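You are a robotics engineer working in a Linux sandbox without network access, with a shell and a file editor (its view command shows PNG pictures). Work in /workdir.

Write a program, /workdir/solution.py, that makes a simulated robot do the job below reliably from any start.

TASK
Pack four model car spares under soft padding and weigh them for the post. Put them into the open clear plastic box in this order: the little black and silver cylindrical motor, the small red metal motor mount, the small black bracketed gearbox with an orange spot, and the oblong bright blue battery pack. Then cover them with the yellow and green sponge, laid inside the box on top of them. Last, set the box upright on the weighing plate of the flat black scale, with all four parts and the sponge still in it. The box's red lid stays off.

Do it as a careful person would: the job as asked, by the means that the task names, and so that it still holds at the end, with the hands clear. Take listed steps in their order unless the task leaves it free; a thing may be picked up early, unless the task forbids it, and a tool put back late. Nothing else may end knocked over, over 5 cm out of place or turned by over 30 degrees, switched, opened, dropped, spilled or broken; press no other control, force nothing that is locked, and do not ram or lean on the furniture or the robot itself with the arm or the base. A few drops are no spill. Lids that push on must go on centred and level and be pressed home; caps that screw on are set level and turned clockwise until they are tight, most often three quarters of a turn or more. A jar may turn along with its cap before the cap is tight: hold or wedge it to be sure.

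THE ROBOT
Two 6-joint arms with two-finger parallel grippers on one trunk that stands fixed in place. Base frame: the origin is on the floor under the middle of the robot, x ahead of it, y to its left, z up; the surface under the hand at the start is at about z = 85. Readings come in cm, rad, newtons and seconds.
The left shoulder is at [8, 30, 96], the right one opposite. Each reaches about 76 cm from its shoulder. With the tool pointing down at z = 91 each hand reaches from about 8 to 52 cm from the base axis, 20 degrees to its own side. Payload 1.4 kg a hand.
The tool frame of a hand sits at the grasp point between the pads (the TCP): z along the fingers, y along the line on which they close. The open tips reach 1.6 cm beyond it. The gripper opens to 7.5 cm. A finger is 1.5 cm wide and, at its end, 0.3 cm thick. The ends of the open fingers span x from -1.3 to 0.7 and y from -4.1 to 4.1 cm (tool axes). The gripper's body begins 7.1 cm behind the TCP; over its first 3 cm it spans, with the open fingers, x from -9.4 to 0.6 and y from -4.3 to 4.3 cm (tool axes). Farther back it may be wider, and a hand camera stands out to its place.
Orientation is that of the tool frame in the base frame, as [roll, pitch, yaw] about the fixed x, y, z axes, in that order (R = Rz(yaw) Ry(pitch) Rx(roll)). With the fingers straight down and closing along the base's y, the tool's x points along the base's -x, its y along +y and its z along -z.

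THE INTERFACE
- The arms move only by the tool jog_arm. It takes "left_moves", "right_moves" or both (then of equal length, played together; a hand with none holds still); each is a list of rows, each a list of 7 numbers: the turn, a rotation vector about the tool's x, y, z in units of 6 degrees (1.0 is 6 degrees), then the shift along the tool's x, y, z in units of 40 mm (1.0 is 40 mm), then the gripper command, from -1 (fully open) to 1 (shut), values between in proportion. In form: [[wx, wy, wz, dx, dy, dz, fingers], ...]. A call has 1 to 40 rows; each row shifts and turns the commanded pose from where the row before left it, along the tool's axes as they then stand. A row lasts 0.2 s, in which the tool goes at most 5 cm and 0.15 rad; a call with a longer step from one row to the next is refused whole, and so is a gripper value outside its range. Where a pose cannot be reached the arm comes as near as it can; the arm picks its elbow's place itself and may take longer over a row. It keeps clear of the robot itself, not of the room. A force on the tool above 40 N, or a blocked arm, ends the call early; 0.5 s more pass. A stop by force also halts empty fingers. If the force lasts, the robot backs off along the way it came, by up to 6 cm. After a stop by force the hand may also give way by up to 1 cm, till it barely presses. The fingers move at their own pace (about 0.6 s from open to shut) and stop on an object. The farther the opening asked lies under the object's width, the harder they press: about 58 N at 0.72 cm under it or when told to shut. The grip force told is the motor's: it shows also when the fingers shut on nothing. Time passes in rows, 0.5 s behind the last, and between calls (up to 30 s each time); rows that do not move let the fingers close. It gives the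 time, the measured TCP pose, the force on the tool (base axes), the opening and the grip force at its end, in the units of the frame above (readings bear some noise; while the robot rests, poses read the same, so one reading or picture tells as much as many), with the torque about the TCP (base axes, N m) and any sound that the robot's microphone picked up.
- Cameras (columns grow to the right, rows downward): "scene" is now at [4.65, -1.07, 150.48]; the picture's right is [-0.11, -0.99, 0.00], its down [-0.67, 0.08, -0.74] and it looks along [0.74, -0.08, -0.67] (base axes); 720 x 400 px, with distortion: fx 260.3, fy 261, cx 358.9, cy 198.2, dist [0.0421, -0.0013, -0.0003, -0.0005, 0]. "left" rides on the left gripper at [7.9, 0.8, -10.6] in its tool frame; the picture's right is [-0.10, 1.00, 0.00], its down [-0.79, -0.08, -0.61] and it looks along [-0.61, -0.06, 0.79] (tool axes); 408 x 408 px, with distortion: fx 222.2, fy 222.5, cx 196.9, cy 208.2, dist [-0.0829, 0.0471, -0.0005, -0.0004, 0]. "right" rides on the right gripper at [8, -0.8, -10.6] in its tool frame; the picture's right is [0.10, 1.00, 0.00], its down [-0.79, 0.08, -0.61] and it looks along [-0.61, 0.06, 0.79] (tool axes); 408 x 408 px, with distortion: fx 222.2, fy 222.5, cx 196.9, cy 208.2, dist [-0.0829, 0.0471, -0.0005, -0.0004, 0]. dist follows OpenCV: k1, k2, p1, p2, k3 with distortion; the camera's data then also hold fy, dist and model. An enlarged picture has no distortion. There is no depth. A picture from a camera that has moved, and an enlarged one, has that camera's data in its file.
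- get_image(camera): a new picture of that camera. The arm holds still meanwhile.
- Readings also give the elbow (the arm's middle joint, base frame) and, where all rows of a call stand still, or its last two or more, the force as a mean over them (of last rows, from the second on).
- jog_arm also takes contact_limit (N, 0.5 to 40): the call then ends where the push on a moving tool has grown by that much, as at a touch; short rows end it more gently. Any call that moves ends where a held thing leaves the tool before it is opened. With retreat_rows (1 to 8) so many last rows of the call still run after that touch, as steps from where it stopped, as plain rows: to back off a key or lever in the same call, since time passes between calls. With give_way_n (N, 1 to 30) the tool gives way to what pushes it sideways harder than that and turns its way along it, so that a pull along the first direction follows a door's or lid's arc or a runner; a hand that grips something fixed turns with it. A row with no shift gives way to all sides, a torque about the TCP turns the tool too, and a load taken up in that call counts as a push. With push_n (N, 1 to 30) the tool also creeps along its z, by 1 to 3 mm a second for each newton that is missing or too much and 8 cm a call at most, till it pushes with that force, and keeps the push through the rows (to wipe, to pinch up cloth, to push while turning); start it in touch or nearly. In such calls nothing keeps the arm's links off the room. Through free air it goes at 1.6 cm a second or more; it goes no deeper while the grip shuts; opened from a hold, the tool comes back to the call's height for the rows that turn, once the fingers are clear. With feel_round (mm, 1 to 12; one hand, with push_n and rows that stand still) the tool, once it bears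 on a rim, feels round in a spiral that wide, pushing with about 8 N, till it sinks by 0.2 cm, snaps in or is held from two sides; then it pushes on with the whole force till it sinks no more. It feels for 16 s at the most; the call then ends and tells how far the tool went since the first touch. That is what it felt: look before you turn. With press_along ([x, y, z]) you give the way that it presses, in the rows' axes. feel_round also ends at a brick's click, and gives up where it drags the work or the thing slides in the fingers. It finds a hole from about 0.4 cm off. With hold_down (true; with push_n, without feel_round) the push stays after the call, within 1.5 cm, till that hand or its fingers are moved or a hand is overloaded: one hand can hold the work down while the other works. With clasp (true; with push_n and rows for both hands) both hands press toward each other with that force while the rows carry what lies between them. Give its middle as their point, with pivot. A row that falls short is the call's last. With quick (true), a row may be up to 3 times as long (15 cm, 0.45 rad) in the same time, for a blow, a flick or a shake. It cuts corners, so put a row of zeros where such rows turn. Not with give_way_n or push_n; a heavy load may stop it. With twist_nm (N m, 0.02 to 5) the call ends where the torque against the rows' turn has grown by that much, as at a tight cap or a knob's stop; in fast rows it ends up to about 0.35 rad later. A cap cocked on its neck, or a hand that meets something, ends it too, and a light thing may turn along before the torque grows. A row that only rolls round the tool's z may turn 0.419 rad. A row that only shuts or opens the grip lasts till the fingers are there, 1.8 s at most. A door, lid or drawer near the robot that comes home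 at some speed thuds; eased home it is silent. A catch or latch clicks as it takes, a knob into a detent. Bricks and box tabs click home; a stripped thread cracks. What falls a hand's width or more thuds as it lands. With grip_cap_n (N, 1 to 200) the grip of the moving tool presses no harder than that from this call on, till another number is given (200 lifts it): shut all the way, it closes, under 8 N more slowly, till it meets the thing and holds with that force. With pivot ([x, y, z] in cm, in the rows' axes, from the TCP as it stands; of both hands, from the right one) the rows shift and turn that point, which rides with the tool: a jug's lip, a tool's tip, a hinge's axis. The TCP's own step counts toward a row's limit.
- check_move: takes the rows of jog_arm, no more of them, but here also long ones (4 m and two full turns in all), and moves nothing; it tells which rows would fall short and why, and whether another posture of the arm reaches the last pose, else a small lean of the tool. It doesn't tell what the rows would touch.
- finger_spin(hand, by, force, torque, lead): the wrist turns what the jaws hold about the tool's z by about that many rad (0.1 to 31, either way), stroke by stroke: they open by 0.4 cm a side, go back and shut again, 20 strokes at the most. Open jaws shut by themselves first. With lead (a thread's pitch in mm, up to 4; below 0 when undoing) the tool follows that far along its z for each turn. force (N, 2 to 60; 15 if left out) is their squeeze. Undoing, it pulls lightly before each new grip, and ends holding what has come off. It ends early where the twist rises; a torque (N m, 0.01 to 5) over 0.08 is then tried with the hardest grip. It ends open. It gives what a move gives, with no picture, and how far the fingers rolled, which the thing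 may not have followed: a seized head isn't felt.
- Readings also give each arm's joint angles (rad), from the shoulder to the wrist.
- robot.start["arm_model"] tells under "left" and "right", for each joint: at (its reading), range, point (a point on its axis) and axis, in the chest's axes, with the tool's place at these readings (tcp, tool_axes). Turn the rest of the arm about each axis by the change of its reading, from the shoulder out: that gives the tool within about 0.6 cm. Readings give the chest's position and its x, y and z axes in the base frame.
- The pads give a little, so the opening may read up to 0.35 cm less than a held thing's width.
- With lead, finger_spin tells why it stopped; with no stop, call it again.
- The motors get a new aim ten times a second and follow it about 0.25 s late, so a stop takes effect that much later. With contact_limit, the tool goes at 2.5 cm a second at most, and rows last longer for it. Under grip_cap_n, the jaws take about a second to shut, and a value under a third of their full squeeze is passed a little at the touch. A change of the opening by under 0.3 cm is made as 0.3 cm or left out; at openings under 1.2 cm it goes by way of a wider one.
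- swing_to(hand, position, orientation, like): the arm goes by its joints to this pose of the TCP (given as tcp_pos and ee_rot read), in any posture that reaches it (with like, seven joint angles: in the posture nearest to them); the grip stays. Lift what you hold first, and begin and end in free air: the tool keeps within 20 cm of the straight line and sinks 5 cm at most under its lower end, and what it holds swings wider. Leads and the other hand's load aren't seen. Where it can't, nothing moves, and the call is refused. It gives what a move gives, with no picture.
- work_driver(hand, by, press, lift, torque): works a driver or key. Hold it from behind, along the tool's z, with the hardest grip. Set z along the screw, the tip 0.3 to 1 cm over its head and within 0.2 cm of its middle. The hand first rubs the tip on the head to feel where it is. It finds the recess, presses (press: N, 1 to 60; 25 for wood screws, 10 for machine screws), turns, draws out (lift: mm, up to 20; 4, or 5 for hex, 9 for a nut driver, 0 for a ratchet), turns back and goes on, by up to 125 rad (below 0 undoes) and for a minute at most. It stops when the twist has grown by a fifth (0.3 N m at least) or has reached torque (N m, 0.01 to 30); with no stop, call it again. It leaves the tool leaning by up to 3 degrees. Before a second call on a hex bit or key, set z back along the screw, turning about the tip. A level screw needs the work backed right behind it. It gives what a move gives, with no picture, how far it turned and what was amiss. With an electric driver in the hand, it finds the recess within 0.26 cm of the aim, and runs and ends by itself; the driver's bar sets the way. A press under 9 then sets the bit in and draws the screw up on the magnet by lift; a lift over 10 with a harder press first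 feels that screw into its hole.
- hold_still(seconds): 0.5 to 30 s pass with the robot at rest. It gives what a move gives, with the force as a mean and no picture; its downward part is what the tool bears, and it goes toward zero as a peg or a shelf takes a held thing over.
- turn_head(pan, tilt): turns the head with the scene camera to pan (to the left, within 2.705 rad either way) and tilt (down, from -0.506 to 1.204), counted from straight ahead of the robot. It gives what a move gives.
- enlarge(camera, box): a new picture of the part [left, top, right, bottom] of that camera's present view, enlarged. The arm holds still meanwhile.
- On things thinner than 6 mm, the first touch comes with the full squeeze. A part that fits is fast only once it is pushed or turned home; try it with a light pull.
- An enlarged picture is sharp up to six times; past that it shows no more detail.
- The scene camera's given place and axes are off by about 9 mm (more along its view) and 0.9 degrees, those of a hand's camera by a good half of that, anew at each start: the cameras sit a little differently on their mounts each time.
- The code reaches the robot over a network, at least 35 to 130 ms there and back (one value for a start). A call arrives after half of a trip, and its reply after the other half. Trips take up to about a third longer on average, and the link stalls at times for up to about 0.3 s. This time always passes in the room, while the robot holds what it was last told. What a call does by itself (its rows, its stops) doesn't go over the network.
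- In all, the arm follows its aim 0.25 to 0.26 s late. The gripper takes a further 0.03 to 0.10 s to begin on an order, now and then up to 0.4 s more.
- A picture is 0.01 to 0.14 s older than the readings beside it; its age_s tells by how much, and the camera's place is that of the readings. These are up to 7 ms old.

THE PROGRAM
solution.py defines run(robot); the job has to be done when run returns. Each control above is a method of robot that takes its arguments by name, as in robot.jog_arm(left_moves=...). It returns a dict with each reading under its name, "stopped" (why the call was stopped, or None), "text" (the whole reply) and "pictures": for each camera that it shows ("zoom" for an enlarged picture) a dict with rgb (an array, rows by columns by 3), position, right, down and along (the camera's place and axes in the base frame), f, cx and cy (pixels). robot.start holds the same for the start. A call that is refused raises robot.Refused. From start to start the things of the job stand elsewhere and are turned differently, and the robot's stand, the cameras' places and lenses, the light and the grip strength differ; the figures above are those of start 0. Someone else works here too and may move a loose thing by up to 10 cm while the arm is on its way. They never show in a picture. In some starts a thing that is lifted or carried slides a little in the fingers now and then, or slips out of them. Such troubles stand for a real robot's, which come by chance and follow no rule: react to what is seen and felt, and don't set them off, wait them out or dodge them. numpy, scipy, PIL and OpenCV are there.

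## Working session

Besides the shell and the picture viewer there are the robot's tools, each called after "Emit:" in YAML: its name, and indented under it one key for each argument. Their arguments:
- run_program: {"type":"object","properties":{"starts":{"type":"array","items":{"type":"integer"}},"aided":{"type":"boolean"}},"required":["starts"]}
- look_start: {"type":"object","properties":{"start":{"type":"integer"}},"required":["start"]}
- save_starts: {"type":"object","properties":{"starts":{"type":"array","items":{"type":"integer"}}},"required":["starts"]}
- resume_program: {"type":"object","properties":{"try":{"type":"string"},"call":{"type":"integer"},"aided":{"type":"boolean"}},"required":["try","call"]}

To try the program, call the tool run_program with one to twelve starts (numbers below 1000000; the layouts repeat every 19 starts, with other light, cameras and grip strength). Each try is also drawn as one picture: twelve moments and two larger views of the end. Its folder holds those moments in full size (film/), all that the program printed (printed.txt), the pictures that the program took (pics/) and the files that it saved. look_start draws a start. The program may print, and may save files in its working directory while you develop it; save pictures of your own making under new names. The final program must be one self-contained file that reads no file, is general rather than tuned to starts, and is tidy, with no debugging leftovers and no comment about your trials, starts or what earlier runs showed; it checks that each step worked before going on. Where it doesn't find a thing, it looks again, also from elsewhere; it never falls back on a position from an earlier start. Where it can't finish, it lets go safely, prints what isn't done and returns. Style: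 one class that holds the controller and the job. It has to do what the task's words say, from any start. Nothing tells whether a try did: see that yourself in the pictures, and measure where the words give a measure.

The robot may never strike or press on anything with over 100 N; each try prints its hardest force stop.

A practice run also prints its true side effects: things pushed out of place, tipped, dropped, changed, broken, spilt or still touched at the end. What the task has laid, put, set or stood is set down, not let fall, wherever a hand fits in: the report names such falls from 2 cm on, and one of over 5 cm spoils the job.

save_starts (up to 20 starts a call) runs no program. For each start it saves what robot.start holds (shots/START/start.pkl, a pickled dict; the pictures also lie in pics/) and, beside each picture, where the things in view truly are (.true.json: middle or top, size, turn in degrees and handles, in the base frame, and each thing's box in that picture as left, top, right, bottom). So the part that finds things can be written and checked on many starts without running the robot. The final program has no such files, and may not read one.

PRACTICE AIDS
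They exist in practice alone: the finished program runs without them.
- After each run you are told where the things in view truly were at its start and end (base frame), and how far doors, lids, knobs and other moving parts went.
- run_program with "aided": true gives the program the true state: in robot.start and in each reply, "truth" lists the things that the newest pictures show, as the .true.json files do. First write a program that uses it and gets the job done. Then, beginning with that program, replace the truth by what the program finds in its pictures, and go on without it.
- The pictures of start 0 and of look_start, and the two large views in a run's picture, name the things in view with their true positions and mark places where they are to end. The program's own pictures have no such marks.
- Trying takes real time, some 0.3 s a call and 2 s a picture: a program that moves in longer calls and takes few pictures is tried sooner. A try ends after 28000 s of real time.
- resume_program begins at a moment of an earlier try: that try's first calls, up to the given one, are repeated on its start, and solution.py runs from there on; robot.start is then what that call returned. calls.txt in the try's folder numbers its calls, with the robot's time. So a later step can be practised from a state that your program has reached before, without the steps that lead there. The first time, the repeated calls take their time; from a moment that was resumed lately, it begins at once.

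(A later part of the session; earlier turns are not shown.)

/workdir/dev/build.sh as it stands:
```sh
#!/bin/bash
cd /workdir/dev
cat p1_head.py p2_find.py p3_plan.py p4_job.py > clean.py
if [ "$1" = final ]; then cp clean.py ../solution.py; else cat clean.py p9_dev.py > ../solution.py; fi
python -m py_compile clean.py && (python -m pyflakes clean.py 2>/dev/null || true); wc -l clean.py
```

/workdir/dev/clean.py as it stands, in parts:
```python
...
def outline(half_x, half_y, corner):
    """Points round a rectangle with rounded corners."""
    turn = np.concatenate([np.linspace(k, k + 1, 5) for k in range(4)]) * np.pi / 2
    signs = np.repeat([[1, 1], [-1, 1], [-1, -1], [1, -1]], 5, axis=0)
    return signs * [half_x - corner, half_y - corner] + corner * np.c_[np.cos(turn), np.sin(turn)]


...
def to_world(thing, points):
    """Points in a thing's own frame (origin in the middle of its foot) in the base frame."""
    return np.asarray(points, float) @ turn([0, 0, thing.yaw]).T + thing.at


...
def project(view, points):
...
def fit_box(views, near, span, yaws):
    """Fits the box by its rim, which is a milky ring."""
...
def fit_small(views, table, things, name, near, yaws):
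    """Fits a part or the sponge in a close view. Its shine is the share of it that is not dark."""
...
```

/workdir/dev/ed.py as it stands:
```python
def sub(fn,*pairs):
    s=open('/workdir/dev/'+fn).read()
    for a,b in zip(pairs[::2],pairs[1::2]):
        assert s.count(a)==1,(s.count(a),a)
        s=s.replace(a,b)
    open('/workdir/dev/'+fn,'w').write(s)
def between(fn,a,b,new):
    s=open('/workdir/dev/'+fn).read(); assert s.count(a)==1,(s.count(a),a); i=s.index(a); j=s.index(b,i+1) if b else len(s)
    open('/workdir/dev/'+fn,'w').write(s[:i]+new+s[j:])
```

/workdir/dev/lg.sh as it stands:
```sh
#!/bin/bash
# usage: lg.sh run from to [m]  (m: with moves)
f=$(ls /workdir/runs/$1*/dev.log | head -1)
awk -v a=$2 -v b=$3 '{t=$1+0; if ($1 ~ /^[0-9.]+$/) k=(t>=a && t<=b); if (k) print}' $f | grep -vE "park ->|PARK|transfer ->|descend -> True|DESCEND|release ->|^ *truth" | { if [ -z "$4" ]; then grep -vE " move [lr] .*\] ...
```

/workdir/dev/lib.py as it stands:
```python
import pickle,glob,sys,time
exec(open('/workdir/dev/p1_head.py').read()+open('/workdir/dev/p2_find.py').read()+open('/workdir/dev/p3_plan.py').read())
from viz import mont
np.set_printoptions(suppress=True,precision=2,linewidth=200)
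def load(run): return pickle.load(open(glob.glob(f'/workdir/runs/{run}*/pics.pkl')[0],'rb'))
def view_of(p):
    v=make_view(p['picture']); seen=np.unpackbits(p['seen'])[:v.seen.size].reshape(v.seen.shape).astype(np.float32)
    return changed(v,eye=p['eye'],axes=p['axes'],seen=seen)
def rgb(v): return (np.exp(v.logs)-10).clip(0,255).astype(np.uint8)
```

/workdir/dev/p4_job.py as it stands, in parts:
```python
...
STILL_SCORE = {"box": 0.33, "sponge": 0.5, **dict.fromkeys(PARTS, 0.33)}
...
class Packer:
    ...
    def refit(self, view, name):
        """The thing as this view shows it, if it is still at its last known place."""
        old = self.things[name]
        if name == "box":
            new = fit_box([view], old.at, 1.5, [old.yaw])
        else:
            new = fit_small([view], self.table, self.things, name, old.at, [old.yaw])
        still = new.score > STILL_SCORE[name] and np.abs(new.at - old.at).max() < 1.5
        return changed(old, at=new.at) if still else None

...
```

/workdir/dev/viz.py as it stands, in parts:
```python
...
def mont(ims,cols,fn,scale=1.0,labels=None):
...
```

View /tmp/a.png

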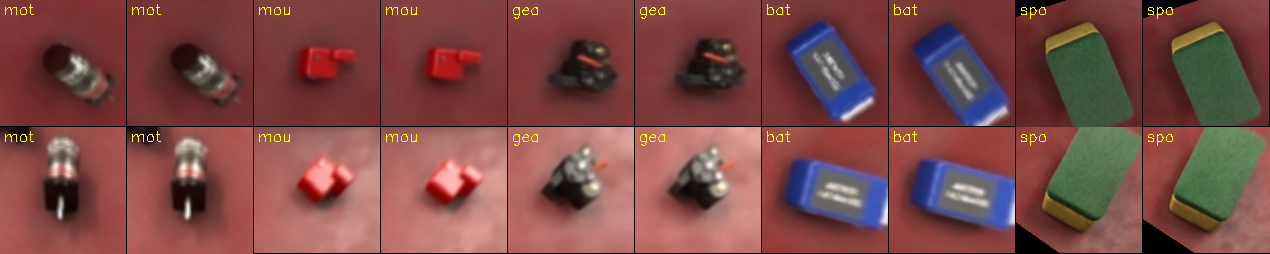

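```bash
cd /workdir/dev; F='pic |fit_box|find_scale|find_sponge|viewpoint| 97.50 | 101.00 |IS_PL|is_pl|fit_small gear'; W=150 ./lg.sh 014_start31 72 101 m | grep -vE "$F" | head -22; echo; W=150 ./lg.sh 014_start34 45 72 m | grep -vE "$F" | tail -19; for r in 014_start31 014_start34 013_start30 013_start71; do grep -oE "^ *[0-9.]+ +bias|mot\([^)]*\)" ../runs/$r/dev.log | head -12 | tr -s ' \n' ' '; echo; done
```

```text
 78.9 move l [47.61 16.37 94.61 | 38 25 0] err [ 0.24 -0.06 0.38] [ 0.4 0.2 -0.6] w3.90 F [ 3. -1. 4.] 
 78.9 register -> <n167 rot [ 0.17 -0.08 0.02] shift [-0.01 -0.08 -0.1 ]>
 78.9 bias [ 0.02 -0.21 0.23] [-1.56 -0. -0.38]
 78.9 fit_small motor -> (49.56,17.86 y-52 s0.70 sh0.35)
 78.9 refit motor OK
 82.3 move l [48.56 17.10 89.61 | 38 25 0] err [-0.06 -0.26 -0.01] [-0. 0.4 0.2] w3.90 F [-1. -2. 1.] 
 83.5 move l [48.84 17.31 88.21 | 38 25 0] err [0.11 0.15 0.08] [0.1 0.3 0.2] w3.90 F [ 1. -1. 2.] 
 84.7 move l [49.12 17.53 86.81 | 38 25 0] err [ 0.04 -0.06 -0.03] [-0.1 -0.1 -0.2] w3.90 F [-5. 2. 1.] 
 87.9 fingers 0.0 {'grip_cap_n': 25.0} -> w0.00 grip 5.0 pose [49.15 17.64 86.78 | 37 25 0] F [ 2. -2. 3.] 
 90.0 fingers 3.8000000000000003 {} -> w3.80 grip 0.0 pose [49.18 17.60 86.81 | 37 25 0] F [-0. 1. -0.] 
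 91.2 move l [49.53 17.50 88.82 | 38 27 -2] err [-0.36 0.08 -1.24] [-0.5 -0.9 1.3] w3.80 F [ 5. -1. -1.] 
 92.6 move l [47.61 16.40 94.61 | 38 25 0] err [-0. 0.23 -0.07] [-0.1 -0.4 0.1] w3.80 F [-3. 1. -2.] 
 92.6 pick -> False
 98.0 fit_small motor -> (46.64,11.89 y-50 s0.73 sh0.31)
 98.0 survey box:(45.20,-4.88 y-90 s0.72) scale:(60.87,-4.84 y0 s0.98) sponge:(50.96,-27.99 y68 s0.97) battery:(43.14,22.31 y55 s0.93 sh0.28) mount:(4
 98.0 plan_transfer motor -> <cost 0.0 [46.22 11.54 86.81 | 40 25 0] left>
 98.0 PICK motor <cost 0.0 [46.22 11.54 86.81 | 40 25 0] left>

 50.0 move l [46.00 21.42 94.61 | 262 25 0] err [ 0.08 -0.1 0.26] [-0.2 -0. 0.1] w3.78 F [-2. 0. 1.] 
 50.0 register -> <n144 rot [-0.07 -0.11 0.25] shift [0.49 0.1 0.34]>
 50.0 bias [ 0.3 0.16 -0.01] [ 1.08 -1.06 1.37]
 50.0 fit_small motor -> (45.68,18.96 y-7 s0.76 sh0.51)
 50.0 refit motor OK
 53.7 move l [45.84 20.21 89.61 | 262 25 0] err [ 0.1 -0. -0.16] [-0.6 0.2 0.1] w3.78 F [1. 1. 1.] 
 54.8 move l [45.79 19.86 88.21 | 262 25 0] err [-0.06 -0.07 0.02] [-0.2 0.3 0.1] w3.78 F [1. 1. 1.] 
 56.0 move l [45.75 19.51 86.81 | 262 25 0] err [ 0.02 -0.09 0.23] [0.3 0.1 0.2] w3.78 F [1. 1. 1.] 
 56.9 move l [45.75 19.51 86.81 | 262 25 0] err [-0.1 -0.03 -0.08] [ 0.2 0.1 -0.3] w3.78 F [-2. -1. 3.] 
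 59.5 fingers 0.0 {'grip_cap_n': 25.0} -> w0.00 grip 39.2 pose [45.81 19.47 86.73 | -98 25 0] F [-4. 0. 0.] 
 61.3 fingers 3.8000000000000003 {} -> w3.78 grip 0.1 pose [45.94 19.47 86.76 | -98 25 0] F [-1. -1. 1.] 
 62.8 move l [46.32 19.37 88.77 | -99 25 4] err [-0.4 -0.01 -1.01] [ 0.9 -0.4 -2.2] w3.78 F [ 8. -1. -2.] 
 64.2 move l [46.20 21.44 94.61 | 262 25 0] err [-0.17 -0.06 -0.16] [-0. 0. -0.] w3.78 F [-2. -1. -1.] 
 64.2 pick -> False
mot(48.30,22.80,85.80 y-52) 48.0 bias mot(48.30,22.80,85.80 y-52) mot(49.30,17.90,85.80 y-53) 78.9 bias mot(49.30,17.90,85.80 y-53) mot(46.40,11.90,85.80 y-51) 105.8 bias mot(46.40,11.90,85.80 y-51) mot(46.30,12.00,85.80 y-51) 136.2 bias mot(46.30,12.00,85.80 y-51) 
mot(45.40,19.00,85.80 y-7) 50.0 bias mot(45.40,19.00,85.80 y-7) mot(49.50,14.70,85.80 y4) 81.2 bias mot(49.50,14.70,85.80 y4) mot(49.60,14.70,85.80 y4) 115.6 bias mot(49.60,14.70,85.80 y4) mot(49.50,14.50,85.80 y4) 151.2 bias mot(49.50,14.50,85.80 y4) 
mot(41.30,14.10,85.80 y180) 53.4 bias mot(41.30,14.10,85.80 y180) mot(43.40,8.40,85.80 y178) 83.2 bias mot(43.40,8.40,85.80 y178) 101.8 bias mot(43.10,-2.10,93.70 y-88) mot(45.60,-1.90,86.20 y-88) 157.8 bias mot(45.60,-1.90,86.20 y-88) 177.9 bias 
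mot(43.30,12.70,85.80 y22) 63.4 bias mot(43.30,12.70,85.80 y22) mot(43.30,12.70,85.80 y22) 85.5 bias mot(43.30,12.70,85.80 y22) mot(38.40,7.70,85.80 y12) 115.9 bias mot(38.40,7.70,85.80 y12) 135.9 bias mot(54.30,-9.00,97.40 y-47) mot(54.40,-5.60,86.20 y-43) 
```

```bash
cd /workdir/dev; awk '$2>49 && $2<62' ../runs/014_start34/calls.txt; cat > ../solution.py <<'E'
import numpy as np
def run(robot):
    def show(tag, r):
        for t in r.get('truth') or []:
            if t['name'] == 'brushless motor': print(tag, t['centre'], t['yaw'], r.get('left_grip_width'))
    show('before', robot.get_image(camera='left')); show('scene', robot.get_image(camera='scene'))
    r = robot.jog_arm(left_moves=[[0,0,0,0,0,0,1.0]]*4, grip_cap_n=25.0); print(r['left_grip_width'], r['left_gripper_force'])
    show('after', robot.get_image(camera='left'))
E
```

```text
29 50.0 s jog_arm
30 50.1 s get_image
31 53.7 s jog_arm
32 54.8 s jog_arm
33 56.0 s jog_arm
34 56.9 s jog_arm
35 59.5 s jog_arm
36 61.3 s jog_arm
```

Emit:
resume_program:
  try: "014_start34"
  call: 34
  aided: true

```text
start 34: the program ran to its end; ended at 60 s after 4 calls; force stops 0; side effects: none; picture: runs/015_start34/film.png
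truly, at the start (base frame, cm): brushless motor middle [45.4, 19.0, 85.8], turned -7.0 degrees; food box middle [45.0, -5.0, 88.0], turned -90.0 degrees; motor mount middle [52.9, 7.5, 85.5], turned -45.0 degrees; small bracketed gearbox middle [47.1, 11.4, 85.6], turned 54.0 degrees; small battery pack middle [61.3, 20.5, 85.5], turned -165.0 degrees; sponge middle [56.4, -29.2, 86.6]; scale pan top [59.2, -5.0, 86.8], turned 90.0 degrees; scale middle [61.0, -5.0, 85.9], turned 90.0 degrees; scale tare button middle [69.6, 0.5, 86.9], slid to -0.0 (shut 0.0, open 0.2); front right wheel middle [73.1, -58.0, 96.6], turned to -0.0 degrees (shut 0.0, open 360.0)
truly, at the end (base frame, cm): brushless motor middle [49.5, 14.7, 85.8], turned 4.0 degrees; food box middle [45.0, -5.0, 88.0], turned -90.0 degrees; motor mount middle [52.9, 7.5, 85.5], turned -45.0 degrees; small bracketed gearbox middle [47.1, 11.4, 85.6], turned 54.0 degrees; small battery pack middle [61.3, 20.5, 85.5], turned -165.0 degrees; sponge middle [56.4, -29.2, 86.6]; scale pan top [59.2, -5.0, 86.8], turned 90.0 degrees; scale middle [61.0, -5.0, 85.9], turned 90.0 degrees; scale tare button middle [69.6, 0.5, 86.9], slid to -0.0 (shut 0.0, open 0.2); pickup body shell middle [83.9, 15.5, 88.8], turned -90.0 degrees
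truly, parts that move: scale tare button slides from 0 (shut) to 2 (open) mm: -0 at the start, -0 to -0 on the way, -0 at the end; front right wheel turns from 0 (shut) to 360 (open) degrees: -0 at the start, -0 to -0 on the way, -0 at the end; throttle stick turns from 0 (shut) to 25 (open) degrees: 0 at the start, 0 to 0 on the way, 0 at the end; radio power switch slides from 0 (shut) to 10 (open) mm: 0 at the start, 0 to 0 on the way, 0 at the end
before [49.5, 14.7, 85.8] 4.0 None
scene [49.5, 14.7, 85.8] 4.0 None
0.0 38.5
after [49.5, 14.7, 85.8] 4.0 None
```

```bash
cd /workdir/dev; ./build.sh; python - <<'E'
from lib import *
ims=[];labs=[]
for run in ('013_start25','014_start34','013_start21','013_start24'):
    p=[p for p in load(run) if p['tag'].endswith('H') and p['step']=='sponge'][0]; v=view_of(p)
    im=p['picture']['rgb'].copy(); im[v.seen==0]=(im[v.seen==0]*0.5+[0,0,90]).astype(np.uint8)
    box=p['things']['box']; ring=to_world(box,np.insert(outline(8.1,4.5,2.6),2,6.1,axis=1))
    cv2.polylines(im,[project(v,ring).astype(np.int32)],True,(0,255,0),1); ims.append(im); labs.append(run)
mont(ims,4,'/tmp/a.png',0.8,labs)
E
for r in 013_start25 014_start34 013_start21; do grep -E "fit_box 1.50|viewpoint|aim_at_box|register" ../runs/$r/dev.log | awk -v t=$(grep "AIM_AT_BOX" ../runs/$r/dev.log | tail -1 | awk '{print $1}') '$1>=t && $1<t+45' | head -5 | cut -c1-120; done
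```

```text
1444 clean.py
 286.7     viewpoint -> <cost 3.0 [44.85 -7.21 96.78 | -271 20 -0] right> 0.0s
 296.1     register -> None 0.1s
 296.1     fit_box 1.50 -> (45.39,-3.23,85.0 y-91 s0.80) 0.0s
 304.1     fit_box 1.50 -> (44.89,-4.80,85.0 y-90 s0.69) 0.1s
 304.1     viewpoint -> <cost 3.0 [44.89 -7.21 96.78 | -270 20 -0] right> 0.0s
 695.0     viewpoint -> <cost 3.5 [44.98 -7.04 96.94 | -271 25 0] right> 0.0s
 705.6     register -> None 0.0s
 705.6     fit_box 1.50 -> (44.16,-3.21,85.0 y-92 s0.77) 0.0s
 716.3     fit_box 1.50 -> (45.02,-4.71,85.0 y-92 s0.70) 0.1s
 716.3     viewpoint -> <cost 3.5 [45.00 -7.04 96.94 | -271 25 0] right> 0.0s
 284.8     viewpoint -> <cost 3.0 [45.18 -7.35 96.95 | -270 20 0] right> 0.0s
 294.4     register -> <n27 rot [-0.29  0.39 -0.36] shift [ 0.69 -0.09 -0.08]> 0.2s
 294.4     fit_box 1.50 -> (45.30,-5.12,85.0 y-90 s0.68) 0.0s
 294.4 aim_at_box -> [45.31 -6.30 91.45 | -270 20 0]
 314.5     fit_box 1.50 -> (45.16,-5.05,85.0 y-90 s0.73) 0.1s
```

View /tmp/a.png

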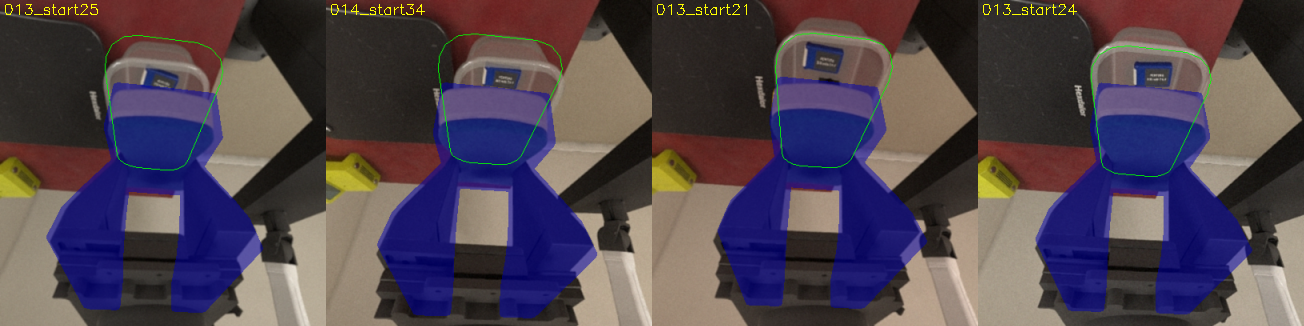

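```bash
cd /workdir/dev; python - <<'E'
from ed import *
sub('p4_job.py','''            new = fit_box([view], old.at, 1.5, [old.yaw])
        else:
            new = fit_small([view], self.table, self.things, name, old.at, [old.yaw])
        still = new.score > STILL_SCORE[name] and np.abs(new.at - old.at).max() < 1.5
''','''            new, play = fit_box([view], old.at, 2.5, [old.yaw]), 2.5
        else:
            new, play = fit_small([view], self.table, self.things, name, old.at, [old.yaw]), 1.5
        still = new.score > STILL_SCORE[name] and np.abs(new.at - old.at).max() < play
''')
E
./build.sh
```

```text
1444 clean.py
```

Emit:
run_program:
  starts: [32,35,36,37,42,47,90,67]
  aided: true

```text
start 32: the program ran to its end; ended at 447 s after 248 calls; force stops 0; side effects: none; picture: runs/016_start32/film.png
truly, at the start (base frame, cm): brushless motor middle [44.8, 23.9, 85.8], turned -103.0 degrees; food box middle [42.7, -10.8, 88.0], turned -93.0 degrees; motor mount middle [58.1, 19.7, 85.5], turned 138.0 degrees; small bracketed gearbox middle [65.7, 20.3, 85.6], turned 31.0 degrees; small battery pack middle [49.3, 14.3, 85.5], turned -32.0 degrees; sponge middle [46.6, -26.8, 86.6]; scale pan top [59.2, -5.0, 86.8], turned 90.0 degrees; scale middle [61.0, -5.0, 85.9], turned 90.0 degrees; scale tare button middle [69.6, 0.5, 86.9], slid to -0.0 (shut 0.0, open 0.2); front right wheel middle [73.1, -58.0, 96.6], turned to -0.0 degrees (shut 0.0, open 360.0); light kit lead middle [74.3, -58.5, 85.9], turned -90.0 degrees
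truly, at the end (base frame, cm): brushless motor middle [60.1, -2.8, 88.0], turned -90.0 degrees; food box middle [59.1, -5.7, 89.8], turned -91.0 degrees; motor mount middle [57.5, -2.9, 87.7], turned 165.0 degrees; small battery pack middle [58.6, -9.7, 87.7], turned -5.0 degrees; sponge middle [59.2, -6.8, 90.1]; scale pan top [59.2, -5.0, 86.8], turned 90.0 degrees
truly, parts that move: scale tare button slides from 0 (shut) to 2 (open) mm: -0 at the start, -0 to -0 on the way, -0 at the end; front right wheel turns from 0 (shut) to 360 (open) degrees: -0 at the start, -0 to -0 on the way, -0 at the end; throttle stick turns from 0 (shut) to 25 (open) degrees: 0 at the start, 0 to 0 on the way, 0 at the end; radio power switch slides from 0 (shut) to 10 (open) mm: 0 at the start, 0 to 0 on the way, 0 at the end; battery strap turns from 0 (shut) to 180 (open) degrees: 180 at the start, 180 to 180 on the way, 180 at the end; front left wheel turns from 0 (shut) to 360 (open) degrees: -0 at the start, -0 to -0 on the way, -0 at the end; steering tie rod turns from 0 (shut) to 30 (open) degrees: -0 at the start, -0 to -0 on the way, -0 at the end; left steering knuckle turns from 0 (shut) to 28 (open) degrees: 0 at the start, 0 to 0 on the way, 0 at the end

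start 35: the program ran to its end; ended at 347 s after 201 calls; force stops 0; side effects: none; picture: runs/016_start35/film.png
truly, at the start (base frame, cm): brushless motor middle [48.8, 12.0, 85.8], turned -67.0 degrees; food box middle [42.5, -10.7, 88.0], turned -81.0 degrees; motor mount middle [53.5, 1.1, 85.5], turned -20.0 degrees; small bracketed gearbox middle [55.3, 9.0, 85.6], turned 105.0 degrees; small battery pack middle [40.0, 10.4, 85.5], turned -92.0 degrees; sponge middle [57.9, -34.0, 86.6]; scale pan top [59.2, -10.0, 86.8], turned 90.0 degrees; scale middle [61.0, -10.0, 85.9], turned 90.0 degrees; scale tare button middle [69.6, -4.5, 86.9], slid to -0.0 (shut 0.0, open 0.2)
truly, at the end (base frame, cm): brushless motor middle [60.9, -6.6, 88.0], turned -100.0 degrees; food box middle [59.4, -9.6, 89.8], turned -90.0 degrees; motor mount middle [58.2, -7.4, 87.7], turned 14.0 degrees; small bracketed gearbox middle [59.9, -10.3, 87.8], turned 80.0 degrees; sponge middle [59.4, -10.3, 90.1]; scale pan top [59.2, -10.0, 86.8], turned 90.0 degrees
truly, parts that move: scale tare button slides from 0 (shut) to 2 (open) mm: -0 at the start, -0 to -0 on the way, -0 at the end; front right wheel turns from 0 (shut) to 360 (open) degrees: -0 at the start, -0 to -0 on the way, -0 at the end; radio power switch slides from 0 (shut) to 10 (open) mm: 0 at the start, 0 to 0 on the way, 0 at the end; throttle stick turns from 0 (shut) to 25 (open) degrees: 0 at the start, 0 to 0 on the way, 0 at the end; steering stick turns from 0 (shut) to 25 (open) degrees: -0 at the start, -0 to -0 on the way, -0 at the end; battery strap turns from 0 (shut) to 180 (open) degrees: 180 at the start, 180 to 180 on the way, 180 at the end

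start 36: the program ran to its end; ended at 354 s after 206 calls; force stops 0; side effects: none; picture: runs/016_start36/film.png
truly, at the start (base frame, cm): brushless motor middle [46.4, 8.4, 85.8], turned -74.0 degrees; food box middle [43.5, -6.7, 88.0], turned 90.0 degrees; motor mount middle [53.2, 6.7, 85.5], turned 178.0 degrees; small bracketed gearbox middle [63.1, 12.4, 85.6], turned 101.0 degrees; small battery pack middle [41.9, 16.9, 85.5], turned -99.0 degrees; sponge middle [52.3, -27.2, 86.6]; scale pan top [59.2, -5.0, 86.8], turned 90.0 degrees; scale middle [61.0, -5.0, 85.9], turned 90.0 degrees; scale tare button middle [69.6, 0.5, 86.9], slid to -0.0 (shut 0.0, open 0.2); front right wheel middle [73.1, -58.0, 96.6], turned to -0.0 degrees (shut 0.0, open 360.0); light kit lead middle [74.3, -58.5, 85.9], turned -90.0 degrees
truly, at the end (base frame, cm): brushless motor middle [60.8, -2.0, 88.0], turned -93.0 degrees; food box middle [58.8, -5.2, 89.8], turned 88.0 degrees; motor mount middle [57.8, -2.3, 87.7], turned 178.0 degrees; small battery pack middle [58.4, -8.5, 87.7], turned -5.0 degrees; sponge middle [58.7, -6.2, 90.0]; scale pan top [59.2, -5.0, 86.8], turned 90.0 degrees
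truly, parts that move: scale tare button slides from 0 (shut) to 2 (open) mm: -0 at the start, -0 to -0 on the way, -0 at the end; front right wheel turns from 0 (shut) to 360 (open) degrees: -0 at the start, -0 to -0 on the way, -0 at the end; battery strap turns from 0 (shut) to 180 (open) degrees: 180 at the start, 180 to 180 on the way, 180 at the end; front left wheel turns from 0 (shut) to 360 (open) degrees: -0 at the start, -0 to -0 on the way, -0 at the end; rear right wheel turns from 0 (shut) to 360 (open) degrees: -0 at the start, -0 to -0 on the way, -0 at the end; charger mode key slides from 0 (shut) to 1 (open) mm: -0 at the start, -0 to -0 on the way, -0 at the end; steering tie rod turns from 0 (shut) to 30 (open) degrees: -0 at the start, -0 to -0 on the way, -0 at the end; steering servo arm turns from 0 (shut) to 30 (open) degrees: 0 at the start, 0 to 0 on the way, 0 at the end

start 37: the program ran to its end; ended at 346 s after 205 calls; force stops 0; side effects: none; picture: runs/016_start37/film.png
truly, at the start (base frame, cm): brushless motor middle [44.9, 7.2, 85.8], turned -99.0 degrees; food box middle [45.0, -5.0, 88.0], turned -90.0 degrees; motor mount middle [39.9, 13.1, 85.5], turned -113.0 degrees; small bracketed gearbox middle [55.6, 19.1, 85.6], turned -6.0 degrees; small battery pack middle [64.0, 18.4, 85.5], turned -2.0 degrees; sponge middle [60.9, -21.1, 86.6]; scale pan top [59.2, -5.0, 86.8], turned 90.0 degrees; scale middle [61.0, -5.0, 85.9], turned 90.0 degrees; scale tare button middle [69.6, 0.5, 86.9], slid to -0.0 (shut 0.0, open 0.2); front right wheel middle [73.1, -58.0, 96.6], turned to -0.0 degrees (shut 0.0, open 360.0); light kit lead middle [74.3, -58.5, 85.9], turned -90.0 degrees
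truly, at the end (base frame, cm): brushless motor middle [61.1, -2.5, 88.0], turned -87.0 degrees; food box middle [59.4, -5.5, 89.8], turned -90.0 degrees; motor mount middle [57.9, -2.6, 87.7], turned -88.0 degrees; small bracketed gearbox middle [59.2, -5.4, 87.8], turned -6.0 degrees; small battery pack middle [59.9, -8.8, 87.7], turned -10.0 degrees; sponge middle [59.4, -7.2, 91.1]; scale pan top [59.2, -5.0, 86.8], turned 90.0 degrees
truly, parts that move: scale tare button slides from 0 (shut) to 2 (open) mm: -0 at the start, -0 to -0 on the way, -0 at the end; front right wheel turns from 0 (shut) to 360 (open) degrees: -0 at the start, -0 to -0 on the way, -0 at the end; throttle stick turns from 0 (shut) to 25 (open) degrees: 0 at the start, 0 to 0 on the way, 0 at the end; radio power switch slides from 0 (shut) to 10 (open) mm: 0 at the start, 0 to 0 on the way, 0 at the end; battery strap turns from 0 (shut) to 180 (open) degrees: 180 at the start, 180 to 180 on the way, 180 at the end; front left wheel turns from 0 (shut) to 360 (open) degrees: -0 at the start, -0 to -0 on the way, -0 at the end; steering tie rod turns from 0 (shut) to 30 (open) degrees: -0 at the start, -0 to -0 on the way, -0 at the end; steering servo arm turns from 0 (shut) to 30 (open) degrees: 0 at the start, 0 to 0 on the way, 0 at the end

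start 42: the program ran to its end; ended at 336 s after 186 calls; force stops 0; side effects: none; picture: runs/016_start42/film.png
truly, at the start (base frame, cm): brushless motor middle [41.2, 23.1, 85.8], turned 7.0 degrees; food box middle [45.0, -5.0, 88.0], turned -90.0 degrees; motor mount middle [41.7, 18.1, 85.5], turned 112.0 degrees; small bracketed gearbox middle [59.1, 14.6, 85.6], turned 146.0 degrees; small battery pack middle [61.0, 22.6, 85.5], turned 150.0 degrees; sponge middle [62.7, -24.0, 86.6]; scale pan top [59.2, -5.0, 86.8], turned 90.0 degrees; scale middle [61.0, -5.0, 85.9], turned 90.0 degrees; scale tare button middle [69.6, 0.5, 86.9], slid to -0.0 (shut 0.0, open 0.2); front right wheel middle [73.1, -58.0, 96.6], turned to -0.0 degrees (shut 0.0, open 360.0); light kit lead middle [74.3, -58.5, 85.9], turned -90.0 degrees
truly, at the end (base frame, cm): brushless motor middle [60.6, -1.6, 88.0], turned 81.0 degrees; food box middle [59.4, -5.1, 89.8], turned -90.0 degrees; motor mount middle [57.9, -2.1, 87.7], turned 91.0 degrees; small bracketed gearbox middle [59.7, -4.9, 87.8], turned -174.0 degrees; small battery pack middle [59.4, -8.4, 87.7], turned 176.0 degrees; sponge middle [59.4, -6.6, 91.0]; scale pan top [59.2, -5.0, 86.8], turned 90.0 degrees
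truly, parts that move: scale tare button slides from 0 (shut) to 2 (open) mm: -0 at the start, -0 to -0 on the way, -0 at the end; front right wheel turns from 0 (shut) to 360 (open) degrees: -0 at the start, -0 to -0 on the way, -0 at the end; battery strap turns from 0 (shut) to 180 (open) degrees: 180 at the start, 180 to 180 on the way, 180 at the end; radio power switch slides from 0 (shut) to 10 (open) mm: 0 at the start, 0 to 0 on the way, 0 at the end; front left wheel turns from 0 (shut) to 360 (open) degrees: -0 at the start, -0 to -0 on the way, -0 at the end; steering tie rod turns from 0 (shut) to 30 (open) degrees: -0 at the start, -0 to -0 on the way, -0 at the end; left steering knuckle turns from 0 (shut) to 28 (open) degrees: 0 at the start, 0 to 0 on the way, 0 at the end; throttle stick turns from 0 (shut) to 25 (open) degrees: 0 at the start, 0 to 0 on the way, 0 at the end

start 47: the program ran to its end; ended at 385 s after 211 calls; force stops 0; side effects: none; picture: runs/016_start47/film.png
truly, at the start (base frame, cm): brushless motor middle [57.4, 11.1, 85.8], turned 32.0 degrees; food box middle [45.0, -10.0, 88.0], turned -90.0 degrees; motor mount middle [42.1, 2.0, 85.5], turned 152.0 degrees; small bracketed gearbox middle [60.0, 17.2, 85.6], turned -13.0 degrees; small battery pack middle [42.7, 12.8, 85.5], turned 138.0 degrees; sponge middle [58.0, -32.8, 86.6]; scale pan top [59.2, -10.0, 86.8], turned 90.0 degrees; scale middle [61.0, -10.0, 85.9], turned 90.0 degrees; scale tare button middle [69.6, -4.5, 86.9], slid to -0.0 (shut 0.0, open 0.2)
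truly, at the end (base frame, cm): brushless motor middle [60.2, -6.9, 88.0], turned 87.0 degrees; food box middle [59.1, -9.7, 89.8], turned -90.0 degrees; motor mount middle [58.0, -6.6, 87.7], turned -176.0 degrees; small bracketed gearbox middle [59.0, -10.1, 87.8], turned 3.0 degrees; small battery pack middle [59.3, -13.6, 87.7], turned 174.0 degrees; sponge middle [59.1, -10.7, 90.1]; scale pan top [59.2, -10.0, 86.8], turned 90.0 degrees
truly, parts that move: scale tare button slides from 0 (shut) to 2 (open) mm: -0 at the start, -0 to -0 on the way, -0 at the end; front right wheel turns from 0 (shut) to 360 (open) degrees: -0 at the start, -0 to -0 on the way, -0 at the end; battery strap turns from 0 (shut) to 180 (open) degrees: 180 at the start, 180 to 180 on the way, 180 at the end; front left wheel turns from 0 (shut) to 360 (open) degrees: -0 at the start, -0 to -0 on the way, -0 at the end; radio power switch slides from 0 (shut) to 10 (open) mm: 0 at the start, 0 to 0 on the way, 0 at the end; steering stick turns from 0 (shut) to 25 (open) degrees: -0 at the start, -0 to -0 on the way, -0 at the end; throttle stick turns from 0 (shut) to 25 (open) degrees: 0 at the start, 0 to 0 on the way, 0 at the end; steering tie rod turns from 0 (shut) to 30 (open) degrees: -0 at the start, -0 to -0 on the way, -0 at the end

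start 90: the program ran to its end; ended at 385 s after 199 calls; force stops 1, the hardest at 40 N; side effects: none; picture: runs/016_start90/film.png
truly, at the start (base frame, cm): brushless motor middle [43.3, 12.7, 85.8], turned 22.0 degrees; food box middle [54.7, -9.1, 88.0], turned -53.0 degrees; motor mount middle [53.9, 22.7, 85.5], turned -35.0 degrees; small bracketed gearbox middle [47.1, 8.3, 85.6], turned 28.0 degrees; small battery pack middle [47.7, 16.3, 85.5], turned -166.0 degrees; sponge middle [76.7, -24.9, 86.6]; scale pan top [66.6, 3.0, 86.8], turned 135.0 degrees; pickup body shell middle [69.6, 35.0, 88.8], turned -45.0 degrees; scale tare button middle [70.1, 14.2, 86.9], slid to -0.0 (shut 0.0, open 0.2); scale middle [67.9, 4.2, 85.9], turned 135.0 degrees
truly, at the end (base frame, cm): brushless motor middle [48.9, 1.2, 86.2], turned 41.0 degrees; food box middle [50.3, -1.7, 88.0], turned -52.0 degrees; motor mount middle [53.9, 22.7, 85.5], turned -35.0 degrees; small bracketed gearbox middle [47.1, 8.3, 85.6], turned 28.0 degrees; small battery pack middle [47.7, 16.3, 85.5], turned -166.0 degrees; sponge middle [76.7, -24.9, 86.6]; scale pan top [66.5, 3.0, 86.8], turned 136.0 degrees
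truly, parts that move: scale tare button slides from 0 (shut) to 2 (open) mm: -0 at the start, -0 to -0 on the way, -0 at the end; throttle stick turns from 0 (shut) to 25 (open) degrees: 0 at the start, 0 to 0 on the way, 0 at the end; radio power switch slides from 0 (shut) to 10 (open) mm: 0 at the start, 0 to 0 on the way, 0 at the end; steering stick turns from 0 (shut) to 25 (open) degrees: -0 at the start, -0 to -0 on the way, -0 at the end
Not done: motor, mount, gearbox, battery, sponge, box (the motor could not be brought to its place).

start 67: the program ran to its end; ended at 434 s after 239 calls; force stops 0; side effects: none; picture: runs/016_start67/film.png
truly, at the start (base frame, cm): brushless motor middle [39.8, 10.4, 85.8], turned 44.0 degrees; food box middle [51.7, -6.3, 88.0], turned -48.0 degrees; motor mount middle [59.8, 17.5, 85.5], turned 120.0 degrees; small bracketed gearbox middle [50.7, 7.8, 85.6], turned -45.0 degrees; small battery pack middle [51.6, 23.2, 85.5], turned 117.0 degrees; sponge middle [74.7, -18.0, 86.6]; scale pan top [66.6, 3.0, 86.8], turned 135.0 degrees; pickup body shell middle [69.6, 35.0, 88.8], turned -45.0 degrees; scale tare button middle [70.1, 14.2, 86.9], slid to -0.0 (shut 0.0, open 0.2); scale middle [67.9, 4.2, 85.9], turned 135.0 degrees
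truly, at the end (base frame, cm): brushless motor middle [66.8, 6.0, 88.0], turned 39.0 degrees; food box middle [66.8, 3.2, 89.8], turned -50.0 degrees; motor mount middle [64.0, 3.8, 87.7], turned 28.0 degrees; small bracketed gearbox middle [67.0, 2.4, 87.8], turned -70.0 degrees; small battery pack middle [69.4, -0.1, 87.7], turned 129.0 degrees; sponge middle [67.5, 2.4, 90.1]
truly, parts that move: scale tare button slides from 0 (shut) to 2 (open) mm: -0 at the start, -0 to -0 on the way, -0 at the end; throttle stick turns from 0 (shut) to 25 (open) degrees: 0 at the start, 0 to 0 on the way, 0 at the end; radio power switch slides from 0 (shut) to 10 (open) mm: 0 at the start, 0 to 0 on the way, 0 at the end; steering stick turns from 0 (shut) to 25 (open) degrees: -0 at the start, -0 to -0 on the way, -0 at the end; front right wheel turns from 0 (shut) to 360 (open) degrees: -0 at the start, -0 to -0 on the way, -0 at the end
```

```bash
cd /workdir/dev; python sumry.py 016; ls /workdir/runs | tail -20
```

```text
016_start32 446.1 mot:fp0@41 mot:SEARCH@41 mot:drag@79 mot:fp0@107 mot:SEARCH@107 w4.58 spo:reg0@383 (1.07,0.47 y2 s0.92) (1.10,0.60 y4 s0.88) 
016_start35 346.5 w4.10 spo:reg0@287 (0.74,0.19 y-2 s0.95) (0.80,0.49 y4 s0.91) 
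016_start36 353.4 mot:PICKFAIL@60 w4.64 (1.21,0.28 y4 s0.93) (1.10,-0.06 y-4 s0.94) 
016_start37 344.9 w4.58 spo:reg0@278 (1.90,0.23 y12 s0.84) (2.00,0.28 y14 s0.82) 
016_start42 334.9 w4.42 (1.59,0.36 y8 s0.91) (1.60,0.30 y12 s0.89) 
016_start47 383.9 bat:PICKFAIL@235 w4.59 (1.31,0.28 y-2 s0.94) (1.21,0.38 y0 s0.92) 
016_start67 433.5 bat:PICKFAIL@236 spo:drag@301 w3.97 spo:reg0@365 (1.35,-0.02 y-2 s0.90) box:descF@416 (0.99,0.09 y-2 s0.97) 
016_start90 384.5 mot:drag@91 mot:drag@123 mot:drag@156 mot:drag@189 mot:drag@220 mot:drag@250 mot:drag@285 mot:stop@307 mot:drag@317 mot:drag@348 mot:LETGO@383 Not done: motor, mount, gearbox, battery, sponge, box (the motor could not be brought to its place).
012_start52
013_start21
013_start23
013_start24
013_start25
013_start27
013_start28
013_start30
013_start71
014_start31
014_start34
015_start34
016_start32
016_start35
016_start36
016_start37
016_start42
016_start47
016_start67
016_start90
```

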